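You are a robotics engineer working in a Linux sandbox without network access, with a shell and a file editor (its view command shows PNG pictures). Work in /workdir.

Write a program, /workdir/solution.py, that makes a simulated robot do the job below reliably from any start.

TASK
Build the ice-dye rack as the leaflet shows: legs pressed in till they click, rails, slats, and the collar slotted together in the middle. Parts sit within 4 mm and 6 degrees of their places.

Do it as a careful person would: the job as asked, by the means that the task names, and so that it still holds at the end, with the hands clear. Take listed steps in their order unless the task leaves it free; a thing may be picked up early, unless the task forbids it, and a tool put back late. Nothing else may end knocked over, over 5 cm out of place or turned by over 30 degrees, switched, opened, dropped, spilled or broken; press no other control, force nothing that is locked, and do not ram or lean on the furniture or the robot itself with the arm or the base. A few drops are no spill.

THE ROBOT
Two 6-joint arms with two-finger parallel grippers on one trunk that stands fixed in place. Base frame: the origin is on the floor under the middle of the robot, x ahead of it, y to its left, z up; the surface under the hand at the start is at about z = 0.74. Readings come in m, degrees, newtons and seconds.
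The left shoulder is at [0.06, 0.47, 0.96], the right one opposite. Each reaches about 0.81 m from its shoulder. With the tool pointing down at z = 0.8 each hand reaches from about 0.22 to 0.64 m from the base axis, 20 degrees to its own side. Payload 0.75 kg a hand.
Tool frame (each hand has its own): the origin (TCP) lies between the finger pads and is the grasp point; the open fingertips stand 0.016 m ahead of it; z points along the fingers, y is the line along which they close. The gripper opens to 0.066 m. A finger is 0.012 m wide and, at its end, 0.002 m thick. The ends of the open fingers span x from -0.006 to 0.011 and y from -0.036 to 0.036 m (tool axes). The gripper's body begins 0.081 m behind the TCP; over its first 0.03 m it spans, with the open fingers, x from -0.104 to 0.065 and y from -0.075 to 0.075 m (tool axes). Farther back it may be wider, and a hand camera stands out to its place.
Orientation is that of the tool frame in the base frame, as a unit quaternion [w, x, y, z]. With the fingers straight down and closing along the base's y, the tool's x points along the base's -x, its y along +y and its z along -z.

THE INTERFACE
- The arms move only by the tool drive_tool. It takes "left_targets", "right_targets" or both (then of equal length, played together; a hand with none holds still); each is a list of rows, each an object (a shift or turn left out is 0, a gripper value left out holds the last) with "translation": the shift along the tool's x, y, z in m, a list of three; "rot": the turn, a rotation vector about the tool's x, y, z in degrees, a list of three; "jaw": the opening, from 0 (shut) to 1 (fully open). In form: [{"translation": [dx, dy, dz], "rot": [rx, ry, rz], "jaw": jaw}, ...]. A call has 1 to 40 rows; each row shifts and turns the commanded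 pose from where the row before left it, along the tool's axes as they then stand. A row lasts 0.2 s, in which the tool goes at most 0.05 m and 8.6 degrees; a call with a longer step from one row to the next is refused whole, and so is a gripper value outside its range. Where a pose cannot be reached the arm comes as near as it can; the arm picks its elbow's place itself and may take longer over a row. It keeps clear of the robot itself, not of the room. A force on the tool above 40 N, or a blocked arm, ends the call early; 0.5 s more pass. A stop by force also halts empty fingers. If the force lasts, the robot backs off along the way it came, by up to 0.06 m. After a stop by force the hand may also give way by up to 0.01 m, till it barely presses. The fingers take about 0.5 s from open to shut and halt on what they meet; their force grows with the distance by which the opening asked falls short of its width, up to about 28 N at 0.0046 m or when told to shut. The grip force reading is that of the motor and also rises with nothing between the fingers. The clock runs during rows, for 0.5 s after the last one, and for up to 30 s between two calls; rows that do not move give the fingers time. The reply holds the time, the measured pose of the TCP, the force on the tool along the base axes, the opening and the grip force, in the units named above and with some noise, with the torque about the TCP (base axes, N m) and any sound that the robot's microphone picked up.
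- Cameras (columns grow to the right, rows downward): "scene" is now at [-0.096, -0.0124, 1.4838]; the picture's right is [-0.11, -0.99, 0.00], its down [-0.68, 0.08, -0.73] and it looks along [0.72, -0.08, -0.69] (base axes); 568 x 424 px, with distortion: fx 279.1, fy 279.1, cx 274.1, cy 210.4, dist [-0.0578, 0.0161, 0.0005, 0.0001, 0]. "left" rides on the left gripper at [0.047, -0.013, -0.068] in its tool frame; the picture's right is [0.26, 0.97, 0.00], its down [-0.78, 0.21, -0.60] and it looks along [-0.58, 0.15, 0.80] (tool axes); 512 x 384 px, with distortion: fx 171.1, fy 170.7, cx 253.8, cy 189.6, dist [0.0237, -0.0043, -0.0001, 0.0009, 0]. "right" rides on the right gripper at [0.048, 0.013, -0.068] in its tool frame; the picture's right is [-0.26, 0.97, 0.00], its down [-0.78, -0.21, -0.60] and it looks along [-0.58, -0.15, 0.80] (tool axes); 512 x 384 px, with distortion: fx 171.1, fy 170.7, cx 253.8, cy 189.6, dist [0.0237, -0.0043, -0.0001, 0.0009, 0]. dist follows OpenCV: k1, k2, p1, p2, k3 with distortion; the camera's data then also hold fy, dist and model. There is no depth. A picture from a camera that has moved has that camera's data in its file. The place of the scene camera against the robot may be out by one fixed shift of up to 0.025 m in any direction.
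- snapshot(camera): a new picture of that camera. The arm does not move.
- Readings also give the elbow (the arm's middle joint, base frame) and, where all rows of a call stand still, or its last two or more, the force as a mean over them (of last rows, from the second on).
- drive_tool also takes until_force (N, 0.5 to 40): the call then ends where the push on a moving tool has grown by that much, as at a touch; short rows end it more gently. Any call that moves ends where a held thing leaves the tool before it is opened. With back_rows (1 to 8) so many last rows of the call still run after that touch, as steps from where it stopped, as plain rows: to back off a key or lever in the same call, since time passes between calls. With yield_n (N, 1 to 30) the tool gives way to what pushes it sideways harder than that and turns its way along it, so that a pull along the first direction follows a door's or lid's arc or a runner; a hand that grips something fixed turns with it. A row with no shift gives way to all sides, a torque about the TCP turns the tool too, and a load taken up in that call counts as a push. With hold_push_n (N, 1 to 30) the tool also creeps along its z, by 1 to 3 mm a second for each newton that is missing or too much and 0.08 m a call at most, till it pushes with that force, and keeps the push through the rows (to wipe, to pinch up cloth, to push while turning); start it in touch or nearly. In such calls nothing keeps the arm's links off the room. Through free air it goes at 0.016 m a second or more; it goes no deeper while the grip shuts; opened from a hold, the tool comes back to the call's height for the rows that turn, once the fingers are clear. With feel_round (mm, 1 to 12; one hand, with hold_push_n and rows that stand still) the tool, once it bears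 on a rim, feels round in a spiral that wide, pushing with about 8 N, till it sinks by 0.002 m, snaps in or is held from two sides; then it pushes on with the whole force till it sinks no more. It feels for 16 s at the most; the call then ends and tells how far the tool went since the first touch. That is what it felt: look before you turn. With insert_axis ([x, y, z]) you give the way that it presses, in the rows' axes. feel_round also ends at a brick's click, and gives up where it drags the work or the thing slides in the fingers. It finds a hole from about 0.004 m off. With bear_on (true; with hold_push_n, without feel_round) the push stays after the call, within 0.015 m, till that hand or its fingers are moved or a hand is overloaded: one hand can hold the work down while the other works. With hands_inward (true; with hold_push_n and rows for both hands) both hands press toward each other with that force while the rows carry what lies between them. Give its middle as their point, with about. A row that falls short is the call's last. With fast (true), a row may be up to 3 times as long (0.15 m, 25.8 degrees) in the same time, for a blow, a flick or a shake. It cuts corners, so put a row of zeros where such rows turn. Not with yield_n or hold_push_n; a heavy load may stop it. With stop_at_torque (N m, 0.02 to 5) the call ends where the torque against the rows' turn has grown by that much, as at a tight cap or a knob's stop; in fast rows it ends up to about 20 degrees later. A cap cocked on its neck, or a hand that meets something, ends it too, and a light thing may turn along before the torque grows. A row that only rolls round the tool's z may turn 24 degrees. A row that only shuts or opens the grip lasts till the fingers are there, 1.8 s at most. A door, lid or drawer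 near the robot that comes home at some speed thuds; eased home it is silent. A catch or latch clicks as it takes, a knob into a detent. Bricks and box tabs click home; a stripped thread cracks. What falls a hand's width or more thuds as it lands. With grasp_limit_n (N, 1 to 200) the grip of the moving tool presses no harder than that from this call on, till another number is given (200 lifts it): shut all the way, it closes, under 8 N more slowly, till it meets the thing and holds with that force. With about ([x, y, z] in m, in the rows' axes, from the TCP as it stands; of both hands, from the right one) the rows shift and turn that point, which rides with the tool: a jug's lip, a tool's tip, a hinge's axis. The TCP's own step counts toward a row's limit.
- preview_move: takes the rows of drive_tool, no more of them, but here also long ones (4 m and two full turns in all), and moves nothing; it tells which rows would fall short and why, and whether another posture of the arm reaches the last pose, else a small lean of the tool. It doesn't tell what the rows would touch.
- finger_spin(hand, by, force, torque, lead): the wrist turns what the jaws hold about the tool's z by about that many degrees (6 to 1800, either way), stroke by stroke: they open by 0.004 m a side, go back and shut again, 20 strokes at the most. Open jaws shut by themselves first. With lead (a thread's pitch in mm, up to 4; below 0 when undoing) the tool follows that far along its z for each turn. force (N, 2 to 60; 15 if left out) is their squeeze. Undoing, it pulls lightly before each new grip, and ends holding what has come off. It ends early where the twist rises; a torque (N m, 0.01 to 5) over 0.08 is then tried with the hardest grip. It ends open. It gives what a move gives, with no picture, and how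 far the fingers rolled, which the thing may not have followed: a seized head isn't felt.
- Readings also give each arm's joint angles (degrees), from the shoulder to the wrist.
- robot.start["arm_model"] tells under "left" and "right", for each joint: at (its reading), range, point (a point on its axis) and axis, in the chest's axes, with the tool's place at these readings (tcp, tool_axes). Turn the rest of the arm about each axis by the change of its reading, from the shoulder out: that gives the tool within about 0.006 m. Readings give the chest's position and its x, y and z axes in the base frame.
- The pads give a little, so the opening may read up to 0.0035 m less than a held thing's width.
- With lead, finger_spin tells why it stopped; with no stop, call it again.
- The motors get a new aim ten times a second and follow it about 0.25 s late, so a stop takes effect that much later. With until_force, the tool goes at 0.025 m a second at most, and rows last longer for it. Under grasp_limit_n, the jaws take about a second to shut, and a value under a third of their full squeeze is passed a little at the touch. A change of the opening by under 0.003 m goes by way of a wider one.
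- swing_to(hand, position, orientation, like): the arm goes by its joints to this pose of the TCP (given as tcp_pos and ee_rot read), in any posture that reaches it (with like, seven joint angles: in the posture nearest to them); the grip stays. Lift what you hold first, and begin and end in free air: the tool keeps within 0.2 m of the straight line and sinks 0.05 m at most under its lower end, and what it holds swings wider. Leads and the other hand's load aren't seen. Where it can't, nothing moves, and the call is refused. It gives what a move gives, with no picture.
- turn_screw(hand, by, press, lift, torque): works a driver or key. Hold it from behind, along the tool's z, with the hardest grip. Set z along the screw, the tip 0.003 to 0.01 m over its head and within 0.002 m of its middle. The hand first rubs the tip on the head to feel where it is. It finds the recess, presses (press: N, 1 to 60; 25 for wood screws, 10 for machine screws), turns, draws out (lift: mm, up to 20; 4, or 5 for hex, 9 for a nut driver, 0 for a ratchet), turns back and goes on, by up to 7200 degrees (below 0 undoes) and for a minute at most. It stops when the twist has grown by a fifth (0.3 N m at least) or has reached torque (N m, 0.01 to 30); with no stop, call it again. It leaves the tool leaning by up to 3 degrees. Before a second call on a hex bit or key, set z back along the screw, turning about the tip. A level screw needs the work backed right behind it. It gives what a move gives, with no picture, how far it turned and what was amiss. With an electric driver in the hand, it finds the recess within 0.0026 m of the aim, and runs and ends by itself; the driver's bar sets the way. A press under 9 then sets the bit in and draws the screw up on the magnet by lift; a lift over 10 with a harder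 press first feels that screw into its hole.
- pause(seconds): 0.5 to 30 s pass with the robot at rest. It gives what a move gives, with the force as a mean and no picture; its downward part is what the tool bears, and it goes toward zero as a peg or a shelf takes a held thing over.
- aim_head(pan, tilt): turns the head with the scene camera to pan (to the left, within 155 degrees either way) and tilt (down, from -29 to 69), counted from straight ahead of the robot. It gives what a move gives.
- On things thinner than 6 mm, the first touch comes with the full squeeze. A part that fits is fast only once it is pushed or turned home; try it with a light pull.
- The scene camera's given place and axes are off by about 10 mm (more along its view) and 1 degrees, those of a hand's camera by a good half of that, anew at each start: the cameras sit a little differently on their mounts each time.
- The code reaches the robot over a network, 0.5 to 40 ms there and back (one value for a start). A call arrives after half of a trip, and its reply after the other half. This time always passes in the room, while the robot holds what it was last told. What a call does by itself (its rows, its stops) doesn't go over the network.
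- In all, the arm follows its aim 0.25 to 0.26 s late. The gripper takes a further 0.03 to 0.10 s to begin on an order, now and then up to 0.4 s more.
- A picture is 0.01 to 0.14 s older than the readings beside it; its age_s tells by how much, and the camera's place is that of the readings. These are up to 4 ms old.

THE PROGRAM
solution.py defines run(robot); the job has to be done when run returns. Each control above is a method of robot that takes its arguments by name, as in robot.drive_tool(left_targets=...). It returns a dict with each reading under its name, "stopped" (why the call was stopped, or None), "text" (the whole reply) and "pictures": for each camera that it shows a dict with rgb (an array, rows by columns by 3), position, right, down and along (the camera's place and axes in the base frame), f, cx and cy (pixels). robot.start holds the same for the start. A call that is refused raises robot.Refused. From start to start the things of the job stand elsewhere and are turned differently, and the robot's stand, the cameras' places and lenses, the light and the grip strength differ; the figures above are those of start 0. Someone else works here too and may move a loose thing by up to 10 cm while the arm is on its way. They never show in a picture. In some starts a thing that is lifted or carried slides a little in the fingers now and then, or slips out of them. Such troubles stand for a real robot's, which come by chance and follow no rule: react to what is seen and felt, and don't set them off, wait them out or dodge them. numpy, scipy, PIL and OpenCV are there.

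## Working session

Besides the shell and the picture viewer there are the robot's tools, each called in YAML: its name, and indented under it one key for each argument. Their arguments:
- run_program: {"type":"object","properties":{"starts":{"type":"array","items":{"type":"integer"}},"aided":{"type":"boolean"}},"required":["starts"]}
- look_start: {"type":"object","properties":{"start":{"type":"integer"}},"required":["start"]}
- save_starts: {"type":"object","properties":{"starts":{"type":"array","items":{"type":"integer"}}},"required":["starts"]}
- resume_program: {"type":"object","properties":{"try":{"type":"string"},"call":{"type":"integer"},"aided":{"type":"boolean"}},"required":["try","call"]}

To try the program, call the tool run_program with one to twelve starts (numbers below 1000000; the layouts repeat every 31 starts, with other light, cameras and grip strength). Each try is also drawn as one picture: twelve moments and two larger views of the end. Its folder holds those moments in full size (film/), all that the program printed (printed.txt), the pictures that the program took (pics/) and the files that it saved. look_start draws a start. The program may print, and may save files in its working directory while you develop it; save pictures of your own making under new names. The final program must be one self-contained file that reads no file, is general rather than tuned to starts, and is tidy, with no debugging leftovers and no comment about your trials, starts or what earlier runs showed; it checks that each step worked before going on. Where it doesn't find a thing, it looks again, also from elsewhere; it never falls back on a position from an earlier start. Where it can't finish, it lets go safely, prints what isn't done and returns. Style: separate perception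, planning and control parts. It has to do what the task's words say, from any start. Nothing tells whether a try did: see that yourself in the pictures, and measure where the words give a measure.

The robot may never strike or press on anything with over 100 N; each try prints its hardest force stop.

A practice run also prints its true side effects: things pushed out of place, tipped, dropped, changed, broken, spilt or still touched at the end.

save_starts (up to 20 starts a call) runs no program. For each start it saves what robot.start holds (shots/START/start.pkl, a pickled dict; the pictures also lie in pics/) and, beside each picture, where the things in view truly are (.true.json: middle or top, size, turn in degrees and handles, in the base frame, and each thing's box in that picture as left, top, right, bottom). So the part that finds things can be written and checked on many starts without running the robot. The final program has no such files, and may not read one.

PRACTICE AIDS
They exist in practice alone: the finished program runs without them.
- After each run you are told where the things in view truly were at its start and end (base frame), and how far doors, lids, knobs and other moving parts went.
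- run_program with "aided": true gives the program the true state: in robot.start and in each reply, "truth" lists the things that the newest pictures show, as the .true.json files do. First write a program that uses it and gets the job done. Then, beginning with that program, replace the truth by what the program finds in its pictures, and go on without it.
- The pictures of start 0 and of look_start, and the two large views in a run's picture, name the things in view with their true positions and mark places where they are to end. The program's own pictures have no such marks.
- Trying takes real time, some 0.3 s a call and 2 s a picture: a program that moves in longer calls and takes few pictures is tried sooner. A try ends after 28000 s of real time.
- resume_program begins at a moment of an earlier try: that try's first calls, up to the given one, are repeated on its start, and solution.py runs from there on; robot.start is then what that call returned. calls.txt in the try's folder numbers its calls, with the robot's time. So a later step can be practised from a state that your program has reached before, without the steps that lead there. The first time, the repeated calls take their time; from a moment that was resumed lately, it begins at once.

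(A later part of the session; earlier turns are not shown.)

```bash
cd /workdir; cat src/g_plan.py
```

```text
# ======================================================================================
# Planning, part 1: where the parts belong, and the ways to hold them
# ======================================================================================
class Seat:
    """A place T for a part, in the frame of base: the pan, or None for the room.

    The part is free above the height entry and guided below the height guided; step counts as on the leaflet.
    """
    PLAY = {'leg': (0.25, 0.25, 0.3, 0.4, 0.4, 90), 'rail': (0.5, 0.5, 0.3, 1.0, 0.2, 0.3), 'slat': (90, 0.4, 0.3, 1.0, 0.3, 0.3),
            'long wall': (90, 90, 0.4, 1.0, 0.3, 90), 'short wall': (90, 90, 0.5, 1.5, 0.5, 90)}

    def __init__(self, kind, T, base=None, step=0, entry=0.0, guided=0.0):
        self.kind, self.T, self.base, self.step, self.entry, self.guided = kind, T, base, step, entry, guided

    def grip(self):
        """How closely the seat fixes its part, as an information matrix in the frame of base."""
        play = np.array(self.PLAY[self.kind])
        return np.linalg.inv(spread(play[:3], play[3:], self.T[:3, :3]))

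    def nearest(self, T):
        """Of the seated poses that look alike, the one that is turned most like T."""
        return min(self.T @ symmetries(self.kind), key=lambda seated: norm(difference(seated, T)[3:]))


def leaflet_seats(pan):
    steps = [('leg', itertools.product((-105, 105), (-68, 68)), 29.5, 0, 13.4, 9),
             ('rail', [(0, -68), (0, 68)], 60.7, 0, 12.3, 7),
             ('slat', [(36 * k, 0) for k in range(-2, 3)], 69.7, 90, 8, 7),
             ('long wall', [(0, -46), (0, 46)], 95.7, 0, 0, 0),
             ('short wall', [(-66, 0), (66, 0)], 95.7, 90, 40, 11)]
    return [Seat(kind, flat_pose(x * MM, y * MM, z * MM, yaw * DEG), pan, step, entry * MM, guided * MM)
            for step, (kind, places, z, yaw, entry, guided) in enumerate(steps, 2) for x, y in places]


@functools.lru_cache(maxsize=None)
def symmetries(kind):
    """The turns that leave a part looking the same."""
    return np.array([flat_pose(0, 0, 0, a * DEG) for a in range(0, 360, 15 if kind == 'leg' else 180)])


class Grasp:
    """The tool's pose T in a part's frame, the direction it comes from, and the width between the fingers in mm.

    Fingers that close from a start askew to T turn the part square to themselves. Each of the slacks
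    is an opening beyond the width, with its price.
    """

    def __init__(self, T, approach, width, cost=0.0, slacks=((22, 0.0), (11, 0.3)), start=None):
        self.T, self.approach, self.width, self.cost, self.slacks = T, approach, width, cost, slacks
        self.start = T if start is None else start

    def askew(self, angle):
        """The same grasp, begun with the tool rolled about the part's length."""
        pivot = apply(self.T, (0.002, 0, 0.008))
        start = pose(pivot, rot(EX * angle)) @ pose(-pivot) @ self.T
        return Grasp(self.T, self.approach, self.width, self.cost + 0.8 + 2 * abs(angle), self.slacks, start)


def grasp_family(approach, closing, width, depth, sites, cost=0.0, **options):
    """Grasps through each site at several leans, with the fingertips' lowest corner depth mm beyond the site."""
    upright = np.array([cross(closing, approach), closing, approach]).T
    for site, lean in itertools.product(sites, np.arange(-45, 46, 15) * DEG):
        R = upright @ rot(EY * lean)
        advance = (depth - 8 * abs(math.sin(lean))) / math.cos(lean)
        origin = np.array(site) + R @ (-2, 0, advance - 16)
        off_centre = norm(np.array(site) - approach * (site @ approach)) / 70
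        yield Grasp(pose(origin * MM, R), approach, width, cost + 0.6 * (lean / (45 * DEG)) ** 2 + 0.7 * off_centre ** 2, **options)


def grasp_sites(kind):
    """The arguments of grasp_family for each side that a kind of part may rest on."""
    def along(places, z=0.0):
        return [np.array([x, 0, z]) for x in sorted({sign * x for x in places for sign in (1, -1)})]

    return {
        'leg': [(-EZ, EY, 18, 13, [EZ * 8]), (EX, EY, 18, 6.5, [EZ * z for z in (-24, -12, 0, 12)])],
        'slat': [(-EZ, EY, 12, 4, along((0, 20, 40, 52)))],
        'rail': [(-EZ, EY, 18, 4, along((0, 18, 36, 54, 72), -4)), (EZ, EY, 18, 6, along((18, 54))),
                 (EY, EZ, 22, 6, along((18, 54)))],
        'long wall': [(-EZ, EY, 10, 10, along((0, 20, 40), 8)), (EZ, EY, 10, 10, along((0, 45), -8)),
                      (EY, EZ, 40, 3, along((0, 22, 44)))],
        'short wall': [(-EZ, EY, 10, 8, along((0, 15, 30, 58), 10)), (EZ, EY, 10, 10, along((0, 25), -8)),
                       (EY, EZ, 40, 3, along((0, 24)))],
        'pan': [(-EZ, EY, 2.4, 6, [np.array([x, 98.6, 4]) for x in (-60, -30, 0, 30, 60)]),
                (-EZ, EX, 2.4, 6, [np.array([133.5, y, 4]) for y in (-30, 0, 30)])]}[kind]


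@functools.lru_cache(maxsize=None)
def grasps_for(kind):
    """Every grasp that can set a kind of part down."""
    return [grasp for family in grasp_sites(kind) for grasp in grasp_family(*family)]


@functools.lru_cache(maxsize=None)
def picks_for(kind):
    """Adds the grasps for parts that lie awkwardly: with the hand turned round, askew, or by a wall's end tooth."""
    grasps = list(grasps_for(kind))
    grasps += [grasp for approach, closing, *rest in grasp_sites(kind) if not approach[2]
               for grasp in grasp_family(approach, -closing, *rest, cost=0.3)]
    if kind not in ('leg', 'pan'):
        grasps += [grasp.askew(angle * DEG) for grasp in grasps_for(kind) for angle in (-30, -15, 15, 30)
                   if grasp.approach[2] and grasp.T[:3, 2] @ grasp.approach > 0.8]
    if kind in ('long wall', 'short wall'):
        width, middle, up = (18.35, 80.8, 1) if kind == 'long wall' else (16.35, 59.8, -1)
        sites = [np.array([x, 0, z * up]) for x in (-middle, middle) for z in (10, 14, 17, 21)]
        teeth = [grasp for closing in (EX, -EX) for grasp in grasp_family(EY, closing, width, 3.5, sites, 1.0, slacks=((7, 0.0),))]
        grasps += [grasp for grasp in teeth if distance(make_fingers(width + 7), grasp.T, SHAPES[kind], np.eye(4)) > MM]
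    return grasps


# ======================================================================================
# Planning, part 2: reach, clearance, and the choice of hands and grasps
# ======================================================================================
HOVER = 45 * MM
SHORTFALL = collections.defaultdict(lambda: 4.5 * MM, slat=7.5 * MM, rail=7 * MM)  # how much too shallow a grasp may be
HANDOVER_COST, RELAY_COST, DRAG_COST = 2.0, 2.0, 1.5


class Way:
    """One way for a hand to hold a part at a pose: the grasp, the symmetry it is turned by, the room around it."""

    def __init__(self, hand, grasp, symmetry, cost, opening=0.0):
        self.hand, self.grasp, self.symmetry, self.cost, self.opening = hand, grasp, symmetry, cost, opening

    def tool(self, T):
        return T @ self.symmetry @ self.grasp.T

    def backed_off(self, T, gap):
        """The open hand, gap short of the grasp."""
        return T @ self.symmetry @ self.grasp.start @ pose(-gap * self.grasp.approach @ self.grasp.T[:3, :3])


class Spot:
    """All ways for one hand to hold a part that rests at T. Clearance is worked out only when asked for.

    To pick the part the hand comes straight down; to place it, it also has to reach lift higher.
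    """

    def __init__(self, planner, hand, part, T, grasps, lift=None):
        self.planner, self.hand, self.part, self.T, self.grasps = planner, hand, part, T, grasps
        self.turns = symmetries(part.kind)
        frames = T @ self.turns
        held = frames[None] @ np.array([g.T for g in grasps])[:, None]
        self.tools = tools = frames[None] @ np.array([g.start for g in grasps])[:, None] if lift is None else held
        raised = tools + pose(EZ * (lift or 0.01)) - np.eye(4)
        down = np.array([g.approach for g in grasps]) @ frames[:, 2, :3].T < -0.85 if lift is None else tools[..., 2, 2] < -0.58
        self.costs = np.maximum(planner.strain(hand, tools), planner.strain(hand, raised))
        self.costs[~down | (np.abs(held[..., 2, 1]) > (0.14 if part.kind == 'leg' else 0.5))] = np.inf
        self.bounds, self.known = self.costs.min(1), {}

    def best(self, index):
        """The cheapest clear way with that grasp, or None."""
        if index not in self.known:
            best, grasp = None, self.grasps[index]
            for turn in np.argsort(self.costs[index]):
                cost = self.costs[index, turn]
                if not cost < (best.cost if best else np.inf):
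                    break
                for extra, price in grasp.slacks:
                    room = self.planner.room(self.tools[index, turn], min(66, grasp.width + extra), self.part)
                    total = cost + price + 1.5 * ramp(room, 8 * MM, 1.5 * MM)
                    if room > 1.5 * MM and total < (best.cost if best else np.inf):
                        best = Way(self.hand, grasp, self.turns[turn], total, min(66, grasp.width + extra))
                    if room > 8 * MM:
                        break
            self.known[index] = best
        return self.known[index]


class Held:
    """Stands in for a Spot once the part is in the hand: there is just the one grasp."""

    def __init__(self, hand, grasp):
        self.hand, self.grasps, self.bounds = hand, [grasp], np.zeros(1)

    def best(self, index):
        return Way(self.hand, self.grasps[index], np.eye(4), 0.0)


class Plan:
    """Pick by one way and place by another; with a handover, the part meets the taker at the pose meeting."""

    def __init__(self, cost, part=None, seat=None, pick=None, place=None, taker=None, meeting=None):
        self.cost, self.part, self.seat = cost, part, seat
        self.pick, self.place, self.taker, self.meeting = pick, place, taker, meeting


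NO_PLAN = Plan(np.inf)


def cheapest(plans):
    return min(plans, key=lambda plan: plan.cost, default=NO_PLAN)


class Planner:
    SPINE = np.array([[0.002, 0, 0.008, 1], [0, 0, -0.03, 1], [0, 0, -0.105, 1], [0, 0, -0.2, 1]])
    GIRTH = np.array([0.008, 0.026, 0.07, 0.045])

    def __init__(self, belief, gone=(), filled=()):
        """It can suppose that some parts are gone, and that some seats are filled."""
        self.belief, self.gone, self.filled = belief, gone, filled
        self.mishaps = collections.Counter()

    def strain(self, hand, tools):
        """How awkward tool poses are for an arm; infinite where it can't take them."""
        arm = self.belief.arms[hand]
        q = arm.rough_reading(tools, self.belief.error(hand))
        outward = np.sin(q[..., 1] + arm.UPPER_LEAN) * np.sin(q[..., 0]) * arm.links[0] * np.sign(arm.shoulder[1])
        cost = (ramp(q[..., 2], 62 * DEG, 31 * DEG) ** 2 + ramp(q[..., 4], 35 * DEG, 18 * DEG)
                + 0.3 * (q[..., 3] / math.pi) ** 2 + 0.3 * (q[..., 5] / math.pi) ** 4
                + (hand == 'left') * 3 * ramp(outward, -0.02, 0.02))
        leeway, gap = np.minimum(q - arm.limits[:, 0], arm.limits[:, 1] - q).min(-1), arm.body_gap(q)
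        possible = (q[..., 2] > 31 * DEG) & (q[..., 4] > 18 * DEG) & (leeway > 1.5 * DEG) & (gap > 4 * MM)
        return np.where(possible, cost + 1.5 * ramp(leeway, 7 * DEG, 1.5 * DEG) + 1.5 * ramp(gap, 25 * MM, 4 * MM), np.inf)

    def gap_to_things(self, shape, T, without, beyond, give=6 * MM):
        """The gap between a shape and everything on the table. The table and the board count as lower by give."""
        belief = self.belief
        lowest = float((shape.wire @ T[2, :3]).min() + T[2, 3])
        gap = min(beyond, lowest - TABLE + give)
        bodies = [(part.shape, belief.pose(part), 0) for part in belief.things() if part not in (*without, *self.gone)]
        bodies += [(SHAPES[seat.kind], self.goal(seat), 0) for seat in self.filled]
        if not belief.board.lost:
            board = belief.pose(belief.board)
            bodies += [(belief.board.shape, shifted(board, -EZ * give), 0), (FITTINGS, board, 3 * MM), (LEAFLET, board, -10 * MM)]
        for other, placed, grace in bodies:
            if lowest - (other.corners @ placed[2, :3]).max() - placed[2, 3] < beyond:
                gap = min(gap, distance(shape, T, other, placed, beyond - min(grace, 0)) + grace)
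        return gap

    def room(self, tool, opening, part):
        return self.gap_to_things(make_gripper(round(opening)), tool, [part], 9 * MM, SHORTFALL[part.kind] + 2 * MM)

    def goal(self, seat):
        """Where a part has to go. A short wall goes where the long walls' slots really are."""
        T, slots = self.belief.pose(seat.base) @ seat.T, self.slots(seat)
        if len(slots) == 2:
            a, b = sorted(slots.values(), key=lambda slot: slot[0])
            return T @ flat_pose(*(a + b)[:2] / 2, 0, math.atan2(b[1] - a[1], b[0] - a[0]))
        return T

    def slots(self, seat):
        """For a short wall's seat: where in its frame each long wall has its slot."""
        walls = [wall for wall in self.belief.of_kind('long wall') if wall.seat and seat.base and seat.kind == 'short wall']
        return {wall: min((apply(inv(seat.T) @ wall.local, EX * x) for x in (-0.066, 0.066)), key=norm) for wall in walls}

    def off_seat(self, part, seat):
        """The distance and the angle between a part and its seat."""
        own = inv(self.belief.pose(seat.base) @ seat.T) @ self.belief.pose(part)
        if part.kind == 'leg':
            return norm(own[:3, 3]), angle_between(own[:3, 2], EZ)
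        sides = [pose(R=rot(EX * k * math.pi / 2)) for k in range(4 if part.kind == 'slat' else 1)]
        return norm(own[:3, 3]), min(norm(rotvec((own @ side @ turn)[:3, :3])) for side in sides for turn in symmetries(part.kind))

    def can_ease(self, part, seat):
        """Whether a part is so near its seat that it can be slid there without being lifted out."""
        x, y, z = apply(inv(self.belief.pose(seat.base) @ seat.T), self.belief.pose(part)[:3, 3]) / MM
        along, across, above = {'slat': (20, 1.8, 3.5), 'long wall': (12, 8, 4), 'short wall': (10, 10, 17)}.get(part.kind, (0, 0, 0))
        return not part.lost and abs(x) < along and abs(y) < across and abs(z) < above and self.off_seat(part, seat)[1] < 9 * DEG

    def over_pan(self, part):
        centre = apply(inv(self.belief.pose(self.belief.pan)), self.belief.pose(part)[:3, 3])
        return (np.abs(centre[:2]) < self.belief.pan.shape.half[:2]).all()

    def spots(self, part, T=None):
        return [Spot(self, hand, part, self.belief.pose(part) if T is None else T, picks_for(part.kind)) for hand in HANDS]

    def choose(self, parts, seat):
        """The cheapest plan that brings one of the parts to the seat, or nearer to it."""
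        sources, best = {part: self.spots(part) for part in parts}, NO_PLAN
        for method, worth_trying in ((self.direct, 0), (self.transfer, HANDOVER_COST), (self.relay, RELAY_COST + 2), (self.detour, 9)):
            for part in parts:
                if best.cost > worth_trying:
< truncated lines 276-284 >
... shifted(T, EZ * 0.01), other.shape, self.belief.pose(other)) < -2 * MM
                   for other in self.belief.loose() if self.belief.pose(other)[2, 3] > T[2, 3] + 3 * MM)

    def easiest_pick(self, part):
        """A clear way to take a part, or None."""
        options = [(spot.bounds[i] + spot.grasps[i].cost, spot, i) for spot in self.spots(part) for i in np.flatnonzero(np.isfinite(spot.bounds))]
        return next(filter(None, (spot.best(i) for _, spot, i in sorted(options, key=lambda option: option[0]))), None)

    def make_room(self, part):
        """A plan that takes away a loose part that keeps the hands from this one."""
        belief = self.belief
        others = [other for other in belief.loose() if other is not part]
        way = Planner(belief, gone=others).easiest_pick(part)
        if not way:
            return NO_PLAN
        hand, T = make_gripper(round(way.opening)), way.backed_off(belief.pose(part), 0)
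        return cheapest(self.aside(other, self.spots(other), belief.pose(other)[:2, 3], [apply(T, hand.wire)])
                        for other in others if distance(hand, T, other.shape, belief.pose(other)) < 5 * MM)

    def shut_in(self, seats):
        """The loose parts that no hand could take any more once the seats before theirs are filled."""
        loose = self.belief.loose()
        steps = {seat.kind: seat.step for seat in seats}
        return [part for part in loose if part.kind in steps and not
                Planner(self.belief, loose, [seat for seat in seats if seat.step < steps[part.kind]]).easiest_pick(part)]

    def direct(self, part, sources, seat):
        """The cheapest plan in which one hand takes the part from one of the sources to the seat."""
        best = NO_PLAN
        for source in sources:
            target = Spot(self, source.hand, part, self.goal(seat), source.grasps, seat.entry + 0.008)
            prices = np.array([g.cost + self.mishaps[part, g] for g in source.grasps])
            bounds = source.bounds + target.bounds + prices
            for index in np.argsort(bounds):
                if not bounds[index] < best.cost:
                    break
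                place = target.best(index)
                pick = place and source.best(index)
                if pick and pick.cost + place.cost + prices[index] < best.cost:
                    best = Plan(pick.cost + place.cost + prices[index], part, seat, pick, place)
        return best

    def transfer(self, part, sources, seat):
        """As direct, or by way of the other hand."""
        best = self.direct(part, sources, seat)
        for source in sources:
            if best.cost > HANDOVER_COST:
                target = Spot(self, OTHER[source.hand], part, self.goal(seat), grasps_for(part.kind), seat.entry + 0.008)
                best = self._by_handover(part, source, target, seat, best)
        return best

    def relay(self, part, sources, seat, method=None):
        """A plan that stands the part where a new grasp takes it on to the seat; its cost is that of both moves."""
        places = self.free_places(part, np.eye(3), (0.38, self.goal(seat)[1, 3] / 2))
        return self._by_way_of(places, part, sources, seat, method or self.direct, self.direct)

    def detour(self, part, sources, seat):
        """As relay, but the part changes hands on the way there, or is laid down on any side and changes hands later."""
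        near = 0.40, math.copysign(0.28, self.belief.pose(part)[1, 3])
        laid = [self._by_way_of(self.free_places(part, R, near), part, sources, seat, self.direct, self.transfer) for R in RESTING[part.kind]]
        return cheapest(laid + [self.relay(part, sources, seat, self.transfer)])

    def _by_way_of(self, places, part, sources, seat, there, onward):
        best, least = NO_PLAN, RELAY_COST + HANDOVER_COST * (self.transfer in (there, onward))
        for price, place in itertools.islice(places, 14):
            if least + 2 * price > best.cost - 1.5 * (least > RELAY_COST):
                break
            first = there(part, sources, place)
            if RELAY_COST + price + first.cost < best.cost:
                first.cost += RELAY_COST + price + onward(part, self.spots(part, place.T), seat).cost
                best = cheapest([best, first])
        return best

    def aside(self, part, sources, near, keep_out=()):
        """A plan that sets the part down on the board close to near, upright if that can be."""
        keep_out = [apply(self.belief.pose(self.belief.pan), self.belief.pan.shape.corners), *keep_out]
        for R in RESTING[part.kind]:
            best = NO_PLAN
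            for price, place in itertools.islice(self.free_places(part, R, near, keep_out), 25):
                if price > best.cost:
                    break
                plan = self.direct(part, sources, place)
                if price + plan.cost < best.cost:
                    best = Plan(price + plan.cost, part, place, plan.pick, plan.place)
            if best.pick:
                return best
        return NO_PLAN

    def free_places(self, part, R, near, keep_out=()):
        """Prices and seats, cheapest first, at which the part, turned by R, rests on the board or in the pan."""
        belief, cell, origin = self.belief, 0.004, np.array([0.1, -0.8])
        board, pan = belief.pose(belief.board), belief.pose(belief.pan)

        def cover(outlines):
            mask = np.zeros((400, 200), np.uint8)
            for points in outlines:
                cv2.fillConvexPoly(mask, cv2.convexHull(np.round((points[:, :2] - origin) / cell).astype(np.int32)), 1)
            return mask

        def depth(mask, points):
            return sample(cv2.distanceTransform(mask, cv2.DIST_L2, 3), (points - origin) / cell) * cell

        outlines = [apply(board, hull) for hull in FITTINGS.hulls + LEAFLET.hulls] + [apply(pan, hull) for hull in belief.pan.shape.hulls[:-1]]
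        outlines += [apply(belief.pose(p), p.shape.corners) for p in belief.things() if p not in (part, belief.pan)]
        length, width, height = np.abs(R) @ part.shape.half
        x, y, yaw = (a.ravel() for a in np.meshgrid(np.arange(0.25, 0.72, 0.012), np.arange(-0.56, 0.5, 0.012),
                                                    np.arange(0, 180, 15 if length > width else 180) * DEG))
        centres = np.c_[x, y]
        spines = centres[:, None] + np.c_[np.cos(yaw), np.sin(yaw)][:, None] * np.linspace(-1, 1, 9)[:, None] * (length - width)
        clear = depth(1 - cover(outlines + list(keep_out)), spines).min(1) - width
        borne = depth(cover([apply(board, belief.board.shape.corners)]), spines[:, 1:-1]).min(1) > width + 0.006
        prices = 1.5 * ramp(clear, 0.035, 0.012) + 2 * np.linalg.norm(centres - near, axis=1)
        prices[~borne | (clear < 0.012)] = np.inf
        while np.isfinite(prices.min()):
            i = prices.argmin()
            in_pan = (np.abs(apply(inv(pan), (x[i], y[i], pan[2, 3]))) < belief.pan.shape.half).all()
            floor = pan[2, 3] + PAN_FLOOR if in_pan else pan[2, 3] - belief.pan.shape.half[2]
            yield prices[i], Seat(part.kind, flat_pose(x[i], y[i], floor + height, yaw[i]) @ pose(R=R))
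            prices[(np.linalg.norm(centres - centres[i], axis=1) < 0.04) & (np.abs(wrap(2 * (yaw - yaw[i]))) < 70 * DEG)] = np.inf

    def in_the_way(self, T):
        """The loose parts that the pan would sweep up on its way to T."""
        belief = self.belief
        stations = [blend(belief.pose(belief.pan), T, share) for share in (0.25, 0.5, 0.75, 1)]
        return [part for part in belief.loose()
                if min(distance(part.shape, belief.pose(part), belief.pan.shape, at) for at in stations) < 8 * MM]

    def pan_place(self, seats):
        """Where on the board the pan should stand so that the arms reach its open seats with ease."""
        belief, pan = self.belief, self.belief.pan
        now, board = belief.pose(pan), belief.pose(belief.board)
        supply = {kind: 'left' if sum(belief.pose(p)[1, 3] for p in belief.loose(kind)) > 0 else 'right' for kind in COUNTS}

        def effort(T, seat):
            part, grasps = belief.of_kind(seat.kind)[0], grasps_for(seat.kind)[:7 if seat.kind == 'leg' else None]
            prices = np.array([grasp.cost for grasp in grasps])
            return min(8, *((Spot(self, hand, part, T @ seat.T, grasps, seat.entry + 0.008).bounds + prices).min()
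                            + 1.2 * (hand != supply[seat.kind]) for hand in HANDS))

        best = sum(effort(now, seat) for seat in seats), now
        for shift in itertools.product(np.arange(-0.18, 0.1, 0.02), np.arange(-0.12, 0.13, 0.015), [0]):
            T = shifted(now, shift)
            on_board = (np.abs(apply(inv(board) @ T, pan.shape.corners)[:, :2]) < belief.board.shape.half[:2] + 0.008).all()
            if on_board and T[0, 3] < 0.52 and all(distance(pan.shape, blend(now, T, share), FITTINGS, board) > least
                                                  for share, least in ((1, 6 * MM), (0.5, 0))):
                cost = DRAG_COST + 8 * norm(shift) + len(self.in_the_way(T)) * 0.7 + sum(effort(T, seat) for seat in seats)
                best = min(best, (cost, T), key=lambda item: item[0])
        return best[1]

    def _by_handover(self, part, source, target, seat, best):
        givers, takers = np.flatnonzero(np.isfinite(source.bounds)), np.flatnonzero(np.isfinite(target.bounds))
        if not len(givers) or not len(takers):
            return best
        turns = symmetries(part.kind)
        a = (np.array([source.grasps[i].T for i in givers]) @ self.SPINE.T)[:, :3]
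        b = (turns[None] @ np.array([target.grasps[i].T for i in takers])[:, None] @ self.SPINE.T)[..., :3, :]
        apart = np.linalg.norm(a[:, None, None, :, :, None] - b[None, :, :, :, None, :], axis=3)
        apart = (apart - self.GIRTH[:, None] - self.GIRTH).min((-1, -2))
        prices = [np.array([spot.bounds[i] + spot.grasps[i].cost + self.mishaps[part, spot.grasps[i]] for i in rows])
                  for spot, rows in ((source, givers), (target, takers))]
        bounds = HANDOVER_COST + prices[0][:, None, None] + prices[1][None, :, None] + 1.5 * ramp(apart, 0.04, 0.0)
        bounds[apart < -0.006] = np.inf
        checks = 0
        for flat in np.argsort(bounds, axis=None):
            i, j, k = np.unravel_index(flat, bounds.shape)
            if not bounds[i, j, k] < best.cost or checks > 250:
                break
            pick = source.best(givers[i])
            place = pick and target.best(takers[j])
            if not place:
                continue
            cost = bounds[i, j, k] + pick.cost - source.bounds[givers[i]] + place.cost - target.bounds[takers[j]]
            taker = Way(target.hand, place.grasp, turns[k], 0.0, place.grasp.width + 20)
            if cost < best.cost:
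                checks += 1
                price, meeting = self._meeting(part, pick, taker)
                if cost + price < best.cost:
                    best = Plan(cost + price, part, seat, pick, place, taker, meeting)
        return best

    def _meeting(self, part, giver, taker):
        """The price and the pose of the best place in the air at which both hands can hold the part."""
        held, coming = giver.grasp.T, taker.tool(np.eye(4))
        side = unit(held[:3, 2] - coming[:3, 2]) * (-1 if giver.hand == 'left' else 1)
        common = held[:3, 2] + coming[:3, 2]
        common = unit(common if norm(common) > 0.05 else cross(side, held[:3, 1] + 0.01))
        if norm(cross(side, common)) < 0.9:
            return np.inf, None
        frame = np.array([cross(side, -common), side, -common])
        poses = np.array([pose((x, 0, 0.97), rot(EY * -pitch * DEG) @ frame) for x in (0.34, 0.4) for pitch in (0, 25, 50, 75)])
        backed = taker.backed_off(np.eye(4), HOVER)
        costs = self.strain(giver.hand, poses @ held) + np.maximum(*(self.strain(taker.hand, poses @ T) for T in (coming, backed)))
        if not np.isfinite(costs.min()):
            return np.inf, None
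        shapes = make_gripper(round(giver.grasp.width + 20)), make_gripper(round(taker.opening))
        leaving = shifted(held, -HOVER / 2 * giver.grasp.approach)
        gap = min(distance(shapes[0], A, shapes[1], B, 0.03)
                  for A, B in ((held, coming), (held, blend(coming, backed, 0.5)), (leaving, coming)))
        return (np.inf if gap < 7 * MM else costs.min() + 1.5 * ramp(gap, 0.025, 0.007)), poses[costs.argmin()]

    def viewpoints(self, point, reach):
        """Hands and tool poses whose camera looks at a point from reach away: the easiest, then unlike ones."""
        options = []
        for hand, turn, pitch in itertools.product(HANDS, (0, -60, 60), (-15, 0, 15, 30)):
            arm = self.belief.arms[hand]
            heading = math.atan2(*(point - arm.shoulder)[1::-1]) + turn * DEG
            R = rot(EZ * heading) @ rot(EY * -pitch * DEG) @ TOOL_DOWN
            camera = pose(R=R) @ arm.mount
            T = pose(point - camera[:3, 2] * reach - camera[:3, 3], R)
            options.append([float(self.strain(hand, T)) + (pitch + 15) / 40 + abs(turn) / 300, hand, T, heading])
        while True:
            best = min(options, key=lambda option: option[0])
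            if not np.isfinite(best[0]):
                return
            if self.gap_to_things(make_gripper(66), best[2], [], 0.03) > 0.025:
                yield best[1], best[2]
                for option in options:
                    option[0] += 1.5 * ramp(abs(wrap(option[3] - best[3])), 70 * DEG, 0)
            best[0] = np.inf

    def route(self, hand, q_goal):
        """Joint readings that lead a hand and its load to q_goal, raised on the way as far as needed."""
        belief = self.belief
        arm, q_now, error = belief.arms[hand], belief.q[hand], belief.error(hand)
        bodies = [(make_gripper(2 * round(belief.gap[hand] / MM / 2)), np.eye(4))]
        bodies += [(part.shape, part.local) for part in belief.parts if part.parent == hand and not part.lost]
        other = make_gripper(66), belief.pose(OTHER[hand])
        count = int(np.clip(np.abs(q_goal - q_now).max() / (6 * DEG), 3, 16))
        best = np.inf, None
        for lift in np.array([0, 3, 6, 10, 14, 19, 25]) * DEG:
            corners = [arm.raised(q_now, lift), arm.raised(q_goal, lift)]
            cost = lift / DEG * 0.01
            for q in np.linspace(*corners, count + 1)[1:-1]:
                tool = arm.true_pose(q, error)[0]
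                gap = min(min(self.gap_to_things(shape, tool @ T, [], 0.03), distance(shape, tool @ T, *other, 0.03))
                          for shape, T in bodies)
                cost += ramp(gap, 0.028, -0.01) ** 2 * 5
                if cost > best[0]:
                    break
            best = min(best, (cost, corners * int(lift > 0) + [q_goal]), key=lambda item: item[0])
            if best[0] < lift / DEG * 0.01 + 0.03:
                break
        return best[1]
```

```bash
cd /workdir; cat src/h_control.py src/i_skills.py
```

```text
# ======================================================================================
# Control, part 1: soft joints, with friction fed forward and the rest corrected from the readings
# ======================================================================================
FULL_OPENING = 66.0


class Stopped(Exception):
    """The robot ended a move early."""


class Motion:
    """Drives the hands to true poses. Openings are in mm."""
    SAG = np.array([0, 0.18, 0.12, 0, 0.3, 0]) * DEG
    FRICTION, LOADED_FRICTION = np.array([[0.15, 0.5, 0.38, 0.17, 0.2, 0.15], [0, 0.08, 0, 0, 0, 0]]) * DEG
    MOST_STEPS = 80
    STIFFNESS = np.array([43, 265, 227, 10.4, 37, 10.4])

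    def __init__(self, robot, belief):
        self.robot, self.belief = robot, belief
        self.sounds, self.pops = [], []
        self.reply = robot.start
        self.aim = {hand: read_pose(robot.start, hand) for hand in HANDS}
        self.steps = dict.fromkeys(HANDS, np.inf)
        self.goal = dict(belief.q)
        self.side = {hand: np.zeros(6) for hand in HANDS}
        self.trim = {hand: np.zeros(6) for hand in HANDS}

    def _rows_to(self, hand, extra=0.0):
        """Rows that take the command to where it brings the joints to their goal, and extra beyond."""
        arm, load = self.belief.arms[hand], np.zeros(6)
        load[arm.PITCHES] = arm.load(self.goal[hand])
        lag = (self.FRICTION + self.LOADED_FRICTION * np.abs(load)) * self.side[hand] - self.SAG * load + self.trim[hand]
        start, end, rows = self.aim[hand], arm.forward(self.goal[hand] + lag + extra), []
        span = difference(end, start)
        count = max(1, math.ceil(max(norm(span[:3]) / 0.048, norm(span[3:]) / (8.4 * DEG))))
        self.steps[hand] += count
        for i in range(count):
            reached = blend(start, end, (i + 1) / count)
            step, self.aim[hand] = inv(self.aim[hand]) @ reached, reached
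            rows.append({'translation': step[:3, 3].tolist(), 'rot': (rotvec(step[:3, :3]) / DEG).tolist()})
        return rows

    def _rows_along(self, hand, path, pace):
        """Rows through a list of joint readings, at about pace metres a row."""
        arm, rows = self.belief.arms[hand], []
        for q in path:
            poses = [arm.forward(between) for between in np.linspace(self.goal[hand], q, 4)]
            spans = [difference(b, a) for a, b in zip(poses, poses[1:])]
            count = max(1, math.ceil(3 * max(max(norm(s[:3]) / pace, norm(s[3:]) / (7.5 * DEG)) for s in spans)))
            for between in np.linspace(self.goal[hand], q, count + 1)[1:]:
                self.side[hand] = (self.side[hand] + (between - self.goal[hand]) / (0.5 * DEG)).clip(-1, 1)
                self.goal[hand] = between
                rows += self._rows_to(hand)
        return rows

    def send(self, rows):
        """Plays each hand's rows."""
        count = max(map(len, rows.values()))
        for first in range(0, count, 40):
            targets = {hand + '_targets': (own + [{}] * count)[first:min(count, first + 40)] for hand, own in rows.items()}
            self._heed(self.robot.drive_tool(**targets), rows)

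    def _heed(self, reply, hands):
        """Takes in the reply to a move. After one that ended early, the commands stand about where the hands are."""
        self.reply = reply
        self.belief.read(reply)
        heard = re.findall(r'\w+', str(reply.get('heard', '')))
        self.sounds += heard
        if 'pop' in heard:
            self.pops.append(min((self.belief.pose(hand)[:3, 3] for hand in hands), key=lambda point: point[2]))
        trouble = reply['stopped'] or next((key for key in reply if 'out of reach' in key), None)
        if trouble:
            for hand in HANDS if reply['stopped'] else hands:
                self.aim[hand] = read_pose(reply, hand)
                self.steps[hand] = np.inf
                self._stand(hand)
            raise Stopped(trouble)

    def anchor(self, hand):
        """Rows are steps from a commanded pose that is never told. Now and then a swing in free air sets it anew."""
        if self.steps[hand] > self.MOST_STEPS or np.abs(self.goal[hand] - self.belief.q[hand]).max() > 3 * DEG:
            x, y, z, w = Rotation.from_matrix(self.aim[hand][:3, :3]).as_quat().tolist()
            with contextlib.suppress(self.robot.Refused):
                self._heed(self.robot.swing_to(hand=hand, position=self.aim[hand][:3, 3].tolist(), orientation=[w, x, y, z],
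                                               like=list(self.reply[hand + '_joint angles'])), [hand])
                self.steps[hand] = 0

    def _stand(self, hand):
        self.goal[hand], self.side[hand], self.trim[hand] = self.belief.q[hand], np.zeros(6), np.zeros(6)

    def follow(self, paths, opening=None, rest=1, pace=0.04):
        """Takes one hand or both through lists of joint readings."""
        rows = {hand: self._rows_along(hand, path, pace) + [{}] * rest for hand, path in paths.items()}
        if opening is not None:
            for own in rows.values():
                own[len(own) // 2] = dict(own[len(own) // 2], jaw=min(1.0, opening / FULL_OPENING))
        self.send(rows)

    def joints(self, hand, T):
        return self.belief.arms[hand].reading_for(T, self.belief.error(hand))

    def line(self, hand, T, opening=None, rest=0, pace=0.015):
        """A straight move."""
        start = self.belief.arms[hand].true_pose(self.goal[hand], self.belief.error(hand))[0]
        count = max(1, math.ceil(norm(T[:3, 3] - start[:3, 3]) / pace))
        self.follow({hand: [self.joints(hand, blend(start, T, (i + 1) / count)) for i in range(count)]}, opening, rest)

    def steer(self, hand, T, rest=0):
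        """A short move that also makes up for half of what the joints missed of the last one."""
        self.trim[hand] = (self.trim[hand] + 0.5 * (self.goal[hand] - self.belief.q[hand])).clip(-1.2 * DEG, 1.2 * DEG)
        self.line(hand, T, rest=rest)

    def upthrust(self, hand):
        return self.reply[hand + '_ft_force'][2]

    def forget_trim(self, hand):
        self.trim[hand] = np.zeros(6)

    def bear(self, hand, force, point):
        """Pushes straight down through a point with about force newtons, until the hand's next move."""
        _, axes, points = self.belief.arms[hand].chain(self.goal[hand] + self.belief.error(hand)[Arm.OFFSETS])
        self.send({hand: self._rows_to(hand, -force * cross(axes, point - points)[:, 2] / self.STIFFNESS) + [{}]})

    def relax(self, hand):
        """Takes the command back to where the hand is, so that it pushes nothing."""
        self._stand(hand)
        self.send({hand: self._rows_to(hand)})

    def grip(self, hand, opening):
        """Sets the fingers and returns the opening that they reach."""
        self.send({hand: [{'jaw': min(1.0, opening / FULL_OPENING)}]})
        return self.belief.gap[hand] / MM

    def rest(self, hand, rows=1):
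        self.send({hand: [{}] * rows})


# ======================================================================================
# Control, part 2: taking, handing over, lowering and letting go
# ======================================================================================
def tool_pose(hand, x, y, z, inward=0, pitch=0):
    """A pose on the hand's own side, with the fingers turned inward and pitched forward from straight down."""
    side = 1 if hand == 'left' else -1
    return pose((x, side * y, z), rot(EZ * -side * inward * DEG) @ rot(EY * -pitch * DEG) @ TOOL_DOWN)


def differs(A, B, shift, turn):
    """Whether two poses differ by more than so many mm or degrees."""
    change = difference(A, B)
    return norm(change[:3]) > shift * MM or norm(change[3:]) > turn * DEG


class Approach:
    """A hand's way to a goal. tool(level) is its pose level short of the goal; points() ride with the tool.

    The soft joints are most exact in small steps that all go one way, so it never steps back.
    An upward force of more than TOUCH newtons is more than their friction accounts for.
    """
    TOUCH = 5.0

    def __init__(self, motion, hand, tool, points):
        self.motion, self.hand, self.tool, self.points = motion, hand, tool, points
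        self.level, self.up = 0.0, unit((tool(1) - tool(0.5))[:3, 3])

    def _offsets(self):
        return apply(self.motion.belief.pose(self.hand), self.points()) - apply(self.tool(self.level), self.points())

    def height(self):
        return self.level + float((self._offsets() @ self.up).mean())

    def beside(self):
        return float(np.linalg.norm(cross(self._offsets(), self.up), axis=1).max())

    def jump(self, level, opening=None):
        self.level = level
        self.motion.line(self.hand, self.tool(level), opening, rest=1)

    def creep(self, low, step=3 * MM, slack=np.inf):
        """Steps on to the level low, and till the hand is within slack of it. Returns False at a touch."""
        stalls = 0
        while stalls < 5 and (self.level > low or self.height() > low + slack):
            height = self.height()
            self.level = min(self.level, max(low, min(self.level, height) - step, height - step - 4 * MM))
            self.motion.steer(self.hand, self.tool(self.level))
            if self.motion.upthrust(self.hand) * self.up[2] > self.TOUCH:
                return False
            stalls = stalls + 1 if self.height() > height - 0.5 * MM else 0
        return True

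    def settle(self, tolerance, tries=3):
        """Steers on the spot till the hand is in line."""
        for _ in range(tries):
            if self.beside() > tolerance:
                self.level = min(self.level, self.height())
                self.motion.steer(self.hand, self.tool(self.level))
        return self.beside() <= tolerance


class Skills:
    PARKED = (0.40, 0.398, 1.0, 12)
    PUSHES = {'leg': (4, 7, 10, 13, 16, 19), 'rail': (3,), 'slat': (), 'long wall': (), 'short wall': (2, 4)}

    def __init__(self, belief, eyes, planner, motion):
        self.belief, self.eyes, self.planner, self.motion = belief, eyes, planner, motion
        self.grasp = None

    # ---- moving --------------------------------------------------------------------
    def travel(self, hand, T, opening=None, rest=1):
        self.motion.anchor(hand)
        self.motion.forget_trim(hand)
        self.motion.follow({hand: self.planner.route(hand, self.motion.joints(hand, T))}, opening, rest)
        self.motion.anchor(hand)

    def park(self, *hands):
        for hand in sorted(hands, key=lambda hand: -self.belief.pose(hand)[2, 3]):
            T = tool_pose(hand, *self.PARKED)
            if differs(self.belief.pose(hand), T, 40, 25):
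                self.travel(hand, T, rest=0)

    def visit(self, hand, T):
        """Takes an open hand to a place to look from."""
        self.park(OTHER[hand])
        self.travel(hand, T, FULL_OPENING, rest=2)

    def lift(self, hand, height, pace=0.015):
        self.motion.forget_trim(hand)
        self.motion.line(hand, shifted(self.belief.pose(hand), EZ * height), pace=pace)

    def recover(self):
        """After a stop: sees what is still held, frees the other fingers, and lifts low hands clear."""
        belief = self.belief
        self.motion.rest(HANDS[0], 3)
        part = belief.held()
        holder = part.parent if part and self.still_held(part) else None
        for hand in sorted(HANDS, key=lambda hand: hand == holder):
            if hand != holder:
                self.motion.grip(hand, belief.gap[hand] / MM + 12)
            if belief.pose(hand)[2, 3] < 0.93:
                self.lift(hand, 0.06)

    # ---- taking --------------------------------------------------------------------
    def take(self, part, way):
        """Closes a hand on the part, looking twice on the way. Fails if the part isn't as the plan had it."""
        belief, motion, hand = self.belief, self.motion, way.hand
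        planned = belief.pose(part)

        def tool(gap):
            return way.backed_off(belief.pose(part), gap)

        def as_planned():
            self.eyes.look(hand, part)
            return not part.lost and not differs(belief.pose(part), planned, 12, 10)

        wide = next((o for o in (FULL_OPENING, 48) if o > way.opening and self.planner.room(tool(0.06), o, part) > 8 * MM), way.opening)
        self.travel(hand, tool(0.07), wide)
        if not as_planned():
            return False
        approach = Approach(motion, hand, tool, lambda: [EZ * 0.012])
        approach.jump(0.026, way.opening)
        if as_planned():
            if approach.creep(0.014, 6 * MM):
                approach.settle((way.opening - way.grasp.width) * MM / 5)
                approach.creep(0, 5 * MM, slack=2.5 * MM)
            if -4.5 * MM < approach.height() < SHORTFALL[part.kind] and approach.beside() < 4.5 * MM:
                excess = motion.grip(hand, 0) - way.grasp.width
                if -5 < excess < 2:
                    return True
                motion.grip(hand, way.opening)
                if excess < 0 and part.parent not in HANDS:
                    belief.mislay(part)
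            belief.loosen(part, belief.wander(part))
            self.planner.mishaps[part, way.grasp] += 0.7
        motion.forget_trim(hand)
        motion.line(hand, way.backed_off(planned, 0.07))
        return False

    def hold(self, part, way):
        """The closed fingers centre and square the part; along them it stays as it was."""
        belief, grasp = self.belief, way.grasp
        change = difference(inv(belief.pose(way.hand)) @ way.backed_off(belief.pose(part), 0), np.eye(4))
        local = nudged(np.eye(4), change * (1, 0, 1, 0, 1, 0)) @ inv(way.symmetry @ grasp.T)
        arm, unsure = lever(local[:3, 3]), 1 if grasp.start is grasp.T else 2.5
        doubt = spread(np.array([1.0, 0.2, unsure]), np.array([0.5, 1.5 * unsure, 0.3]))
        belief.put(part, local, arm @ doubt @ arm.T, way.hand)
        part.seat = None
        self.grasp = Grasp(inv(local), way.symmetry[:3, :3] @ grasp.approach, grasp.width, slacks=grasp.slacks)

    def holding(self, part):
        """The held part as a source for the planner."""
        self.grasp.T = self.grasp.start = inv(part.local)
        return [Held(part.parent, self.grasp)]

    def still_held(self, part):
        """Whether the fingers still stand on the part; if not, it counts as lost below the hand."""
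        if part.parent in HANDS and self.belief.gap[part.parent] / MM < self.grasp.width - 5:
            self.belief.mislay(part)
        return part.parent in HANDS

    def pick_up(self, part, way):
        self.park(OTHER[way.hand])
        if not self.take(part, way):
            return False
        self.hold(part, way)
        self.lift(way.hand, 0.06, pace=0.012)
        return self.still_held(part)

    def hand_over(self, part, plan):
        belief, motion, giver, grasp = self.belief, self.motion, part.parent, self.grasp
        self.travel(giver, plan.meeting @ inv(part.local))
        motion.steer(giver, plan.meeting @ inv(part.local), rest=2)
        belief.loosen(part, 0.1 * belief.wander(part))
        self.eyes.look(giver, part)
        if self.still_held(part) and self.take(part, plan.taker):
            away = -belief.pose(part)[:3, :3] @ grasp.approach
            self.hold(part, plan.taker)
            motion.grip(giver, grasp.width + grasp.slacks[0][0])
            motion.forget_trim(giver)
            motion.line(giver, shifted(belief.pose(giver), away * 0.06))
            self.park(giver)
        else:
            self.planner.mishaps[part, plan.taker.grasp] += 0.3
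            self.park(plan.taker.hand)

    def drag_pan(self, plan):
        """Pinches the pan's rim and slides the pan over the board."""
        belief, motion, pan, hand = self.belief, self.motion, self.belief.pan, plan.pick.hand
        self.park(OTHER[hand])
        if not self.take(pan, plan.pick):
            return
        start, way = belief.pose(hand), (plan.seat.T - belief.pose(pan))[:3, 3] * (1, 1, 0)
        with contextlib.suppress(Stopped):
            motion.line(hand, shifted(start, way + EZ * MM), pace=0.006, rest=1)
        motion.relax(hand)
        belief.shift(pan, shifted(belief.pose(pan), (belief.pose(hand) - start)[:3, 3] * (1, 1, 0)))
        belief.loosen(pan, belief.wander(pan))
        motion.grip(hand, plan.pick.opening)
        self.lift(hand, 0.09)

    # ---- placing -------------------------------------------------------------------
    def way_down(self, part, way, seat, offset=np.zeros(6)):
        """The held part's way into a seat. Once it is guided, it takes what guides it along to the right place."""
        def tool(height):
            T = blend(self.belief.pose(seat.base) @ seat.T, self.planner.goal(seat), ramp(height, 4 * MM, 11 * MM))
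            return nudged(T @ way.symmetry, offset + np.r_[EZ * height, 0, 0, 0]) @ inv(part.local)

        return Approach(self.motion, way.hand, tool, lambda: apply(part.local, part.shape.corners))

    def lower(self, part, way, seat, offset):
        """Lines the part up over its seat and lets it down. If it doesn't get home, it is lifted clear again."""
        belief, motion, hand = self.belief, self.motion, way.hand
        approach = self.way_down(part, way, seat, offset)
        hover = approach.tool(seat.entry + HOVER)
        self.travel(hand, hover)
        belief.loosen(part, 0.1 * belief.wander(part))
        self.eyes.look(hand, belief.pan, part)
        if not self.still_held(part) or belief.pan.lost or differs(approach.tool(seat.entry + HOVER), hover, 25, 8):
            return False
        approach.jump(seat.entry + 0.021)
        if not seat.base:
            approach.creep(0, 6 * MM, slack=2 * MM)
            return self.still_held(part)
        self.eyes.look(hand, belief.pan)
        with contextlib.suppress(Stopped):
            if (self.fit if seat.entry else self.stand)(part, seat, approach):
                return self.still_held(part)
        motion.relax(hand)
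        self.lift(hand, seat.entry + 0.015 - approach.height(), pace=0.008)
        return False

    def stand(self, part, seat, approach):
        """Brings a part that nothing guides down onto its place; a few times over, if it comes out beside it."""
        for tolerance in np.array([0.9, 1.1, 1.3, 2.0]) * MM:
            if approach.creep(4 * MM):
                approach.settle(tolerance, 2)
                approach.creep(MM, slack=2 * MM)
            if approach.beside() < tolerance or approach.height() > 5 * MM:
                break
            if tolerance < 2 * MM:
                approach.jump(0.016)
        return approach.height() < 5 * MM and approach.beside() < 2.5 * MM

    def fit(self, part, seat, approach):
        """Lets a part down into what guides it, and home. Returns whether it got there."""
        self.motion.sounds.clear()
        if approach.creep(seat.entry + 3 * MM):
            if not approach.settle(1.3 * MM) and not approach.settle(3 * MM, 1):
                return False
            free = approach.creep(3 * MM)
            if part.kind == 'leg' and approach.height() < seat.guided:
                approach.jump(-2 * MM)
            elif free:
                approach.settle(1.5 * MM, 2)
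                approach.creep(-1.5 * MM, slack=2.7 * MM)
        return self.press(part, seat, approach)

    def press(self, part, seat, approach):
        """Pushes a part harder and harder, as far as its kind allows, till it is home: a leg, till it clicks."""
        def home(slack):
            return 'snap' in self.motion.sounds if part.kind == 'leg' else approach.height() < slack

        for force in self.PUSHES[part.kind]:
            if home(3 * MM) or (force > 7 and approach.height() > seat.guided):
                break
            self.motion.bear(part.parent, force, self.belief.pose(part)[:3, 3])
        return home(3.5 * MM if part.kind == 'rail' else seat.guided)

    def ease_in(self, part, way, seat):
        """Takes a part that sits nearly right and slides it into place. Returns how it is held, or None."""
        self.park(OTHER[way.hand])
        if self.take(part, way):
            symmetry = inv(seat.T) @ seat.nearest(inv(self.belief.pose(seat.base)) @ self.belief.pose(part))
            self.hold(part, way)
            way = Way(way.hand, self.grasp, symmetry, 0.0, way.opening)
            approach = self.way_down(part, way, seat)
            approach.level = approach.height()
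            with contextlib.suppress(Stopped):
                approach.creep(MM)
                approach.settle(0.9 * MM, 6)
                self.press(part, seat, approach)
            return way

    def release(self, part, way, seat):
        """Lets go, draws the hand up, and looks whether the part has settled where it should."""
        belief, motion, hand = self.belief, self.motion, way.hand
        motion.relax(hand)
        belief.attach(part, seat.base)
        belief.loosen(part, 0.1 * belief.wander(part))
        belief.loosen(belief.pan, 0.02 * belief.wander(belief.pan))
        if seat.base:
            part.seat = seat
            belief.pin(part, seat.base, seat.nearest(part.local), seat.grip())
        motion.grip(hand, way.opening)
        self.lift(hand, 0.06)
        motion.follow({hand: []}, FULL_OPENING, rest=2)
        return self.eyes.look(hand, belief.pan, part)

    def let_go(self, part):
        """The last resort for a part with no place to go: it is lowered where the hand parks, and let go of."""
        hand = part.parent
        self.park(hand)
        bodies = (part.shape, part.local), (make_gripper(66), np.eye(4))
        with contextlib.suppress(Stopped):
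            for _ in range(20):
                gap = min(self.planner.gap_to_things(shape, self.belief.pose(hand) @ T, [], 0.06) for shape, T in bodies)
                if gap < 0.012:
                    break
                self.lift(hand, 0.008 - gap)
        self.motion.grip(hand, FULL_OPENING)
        self.belief.mislay(part)
        self.lift(hand, 0.08)
```

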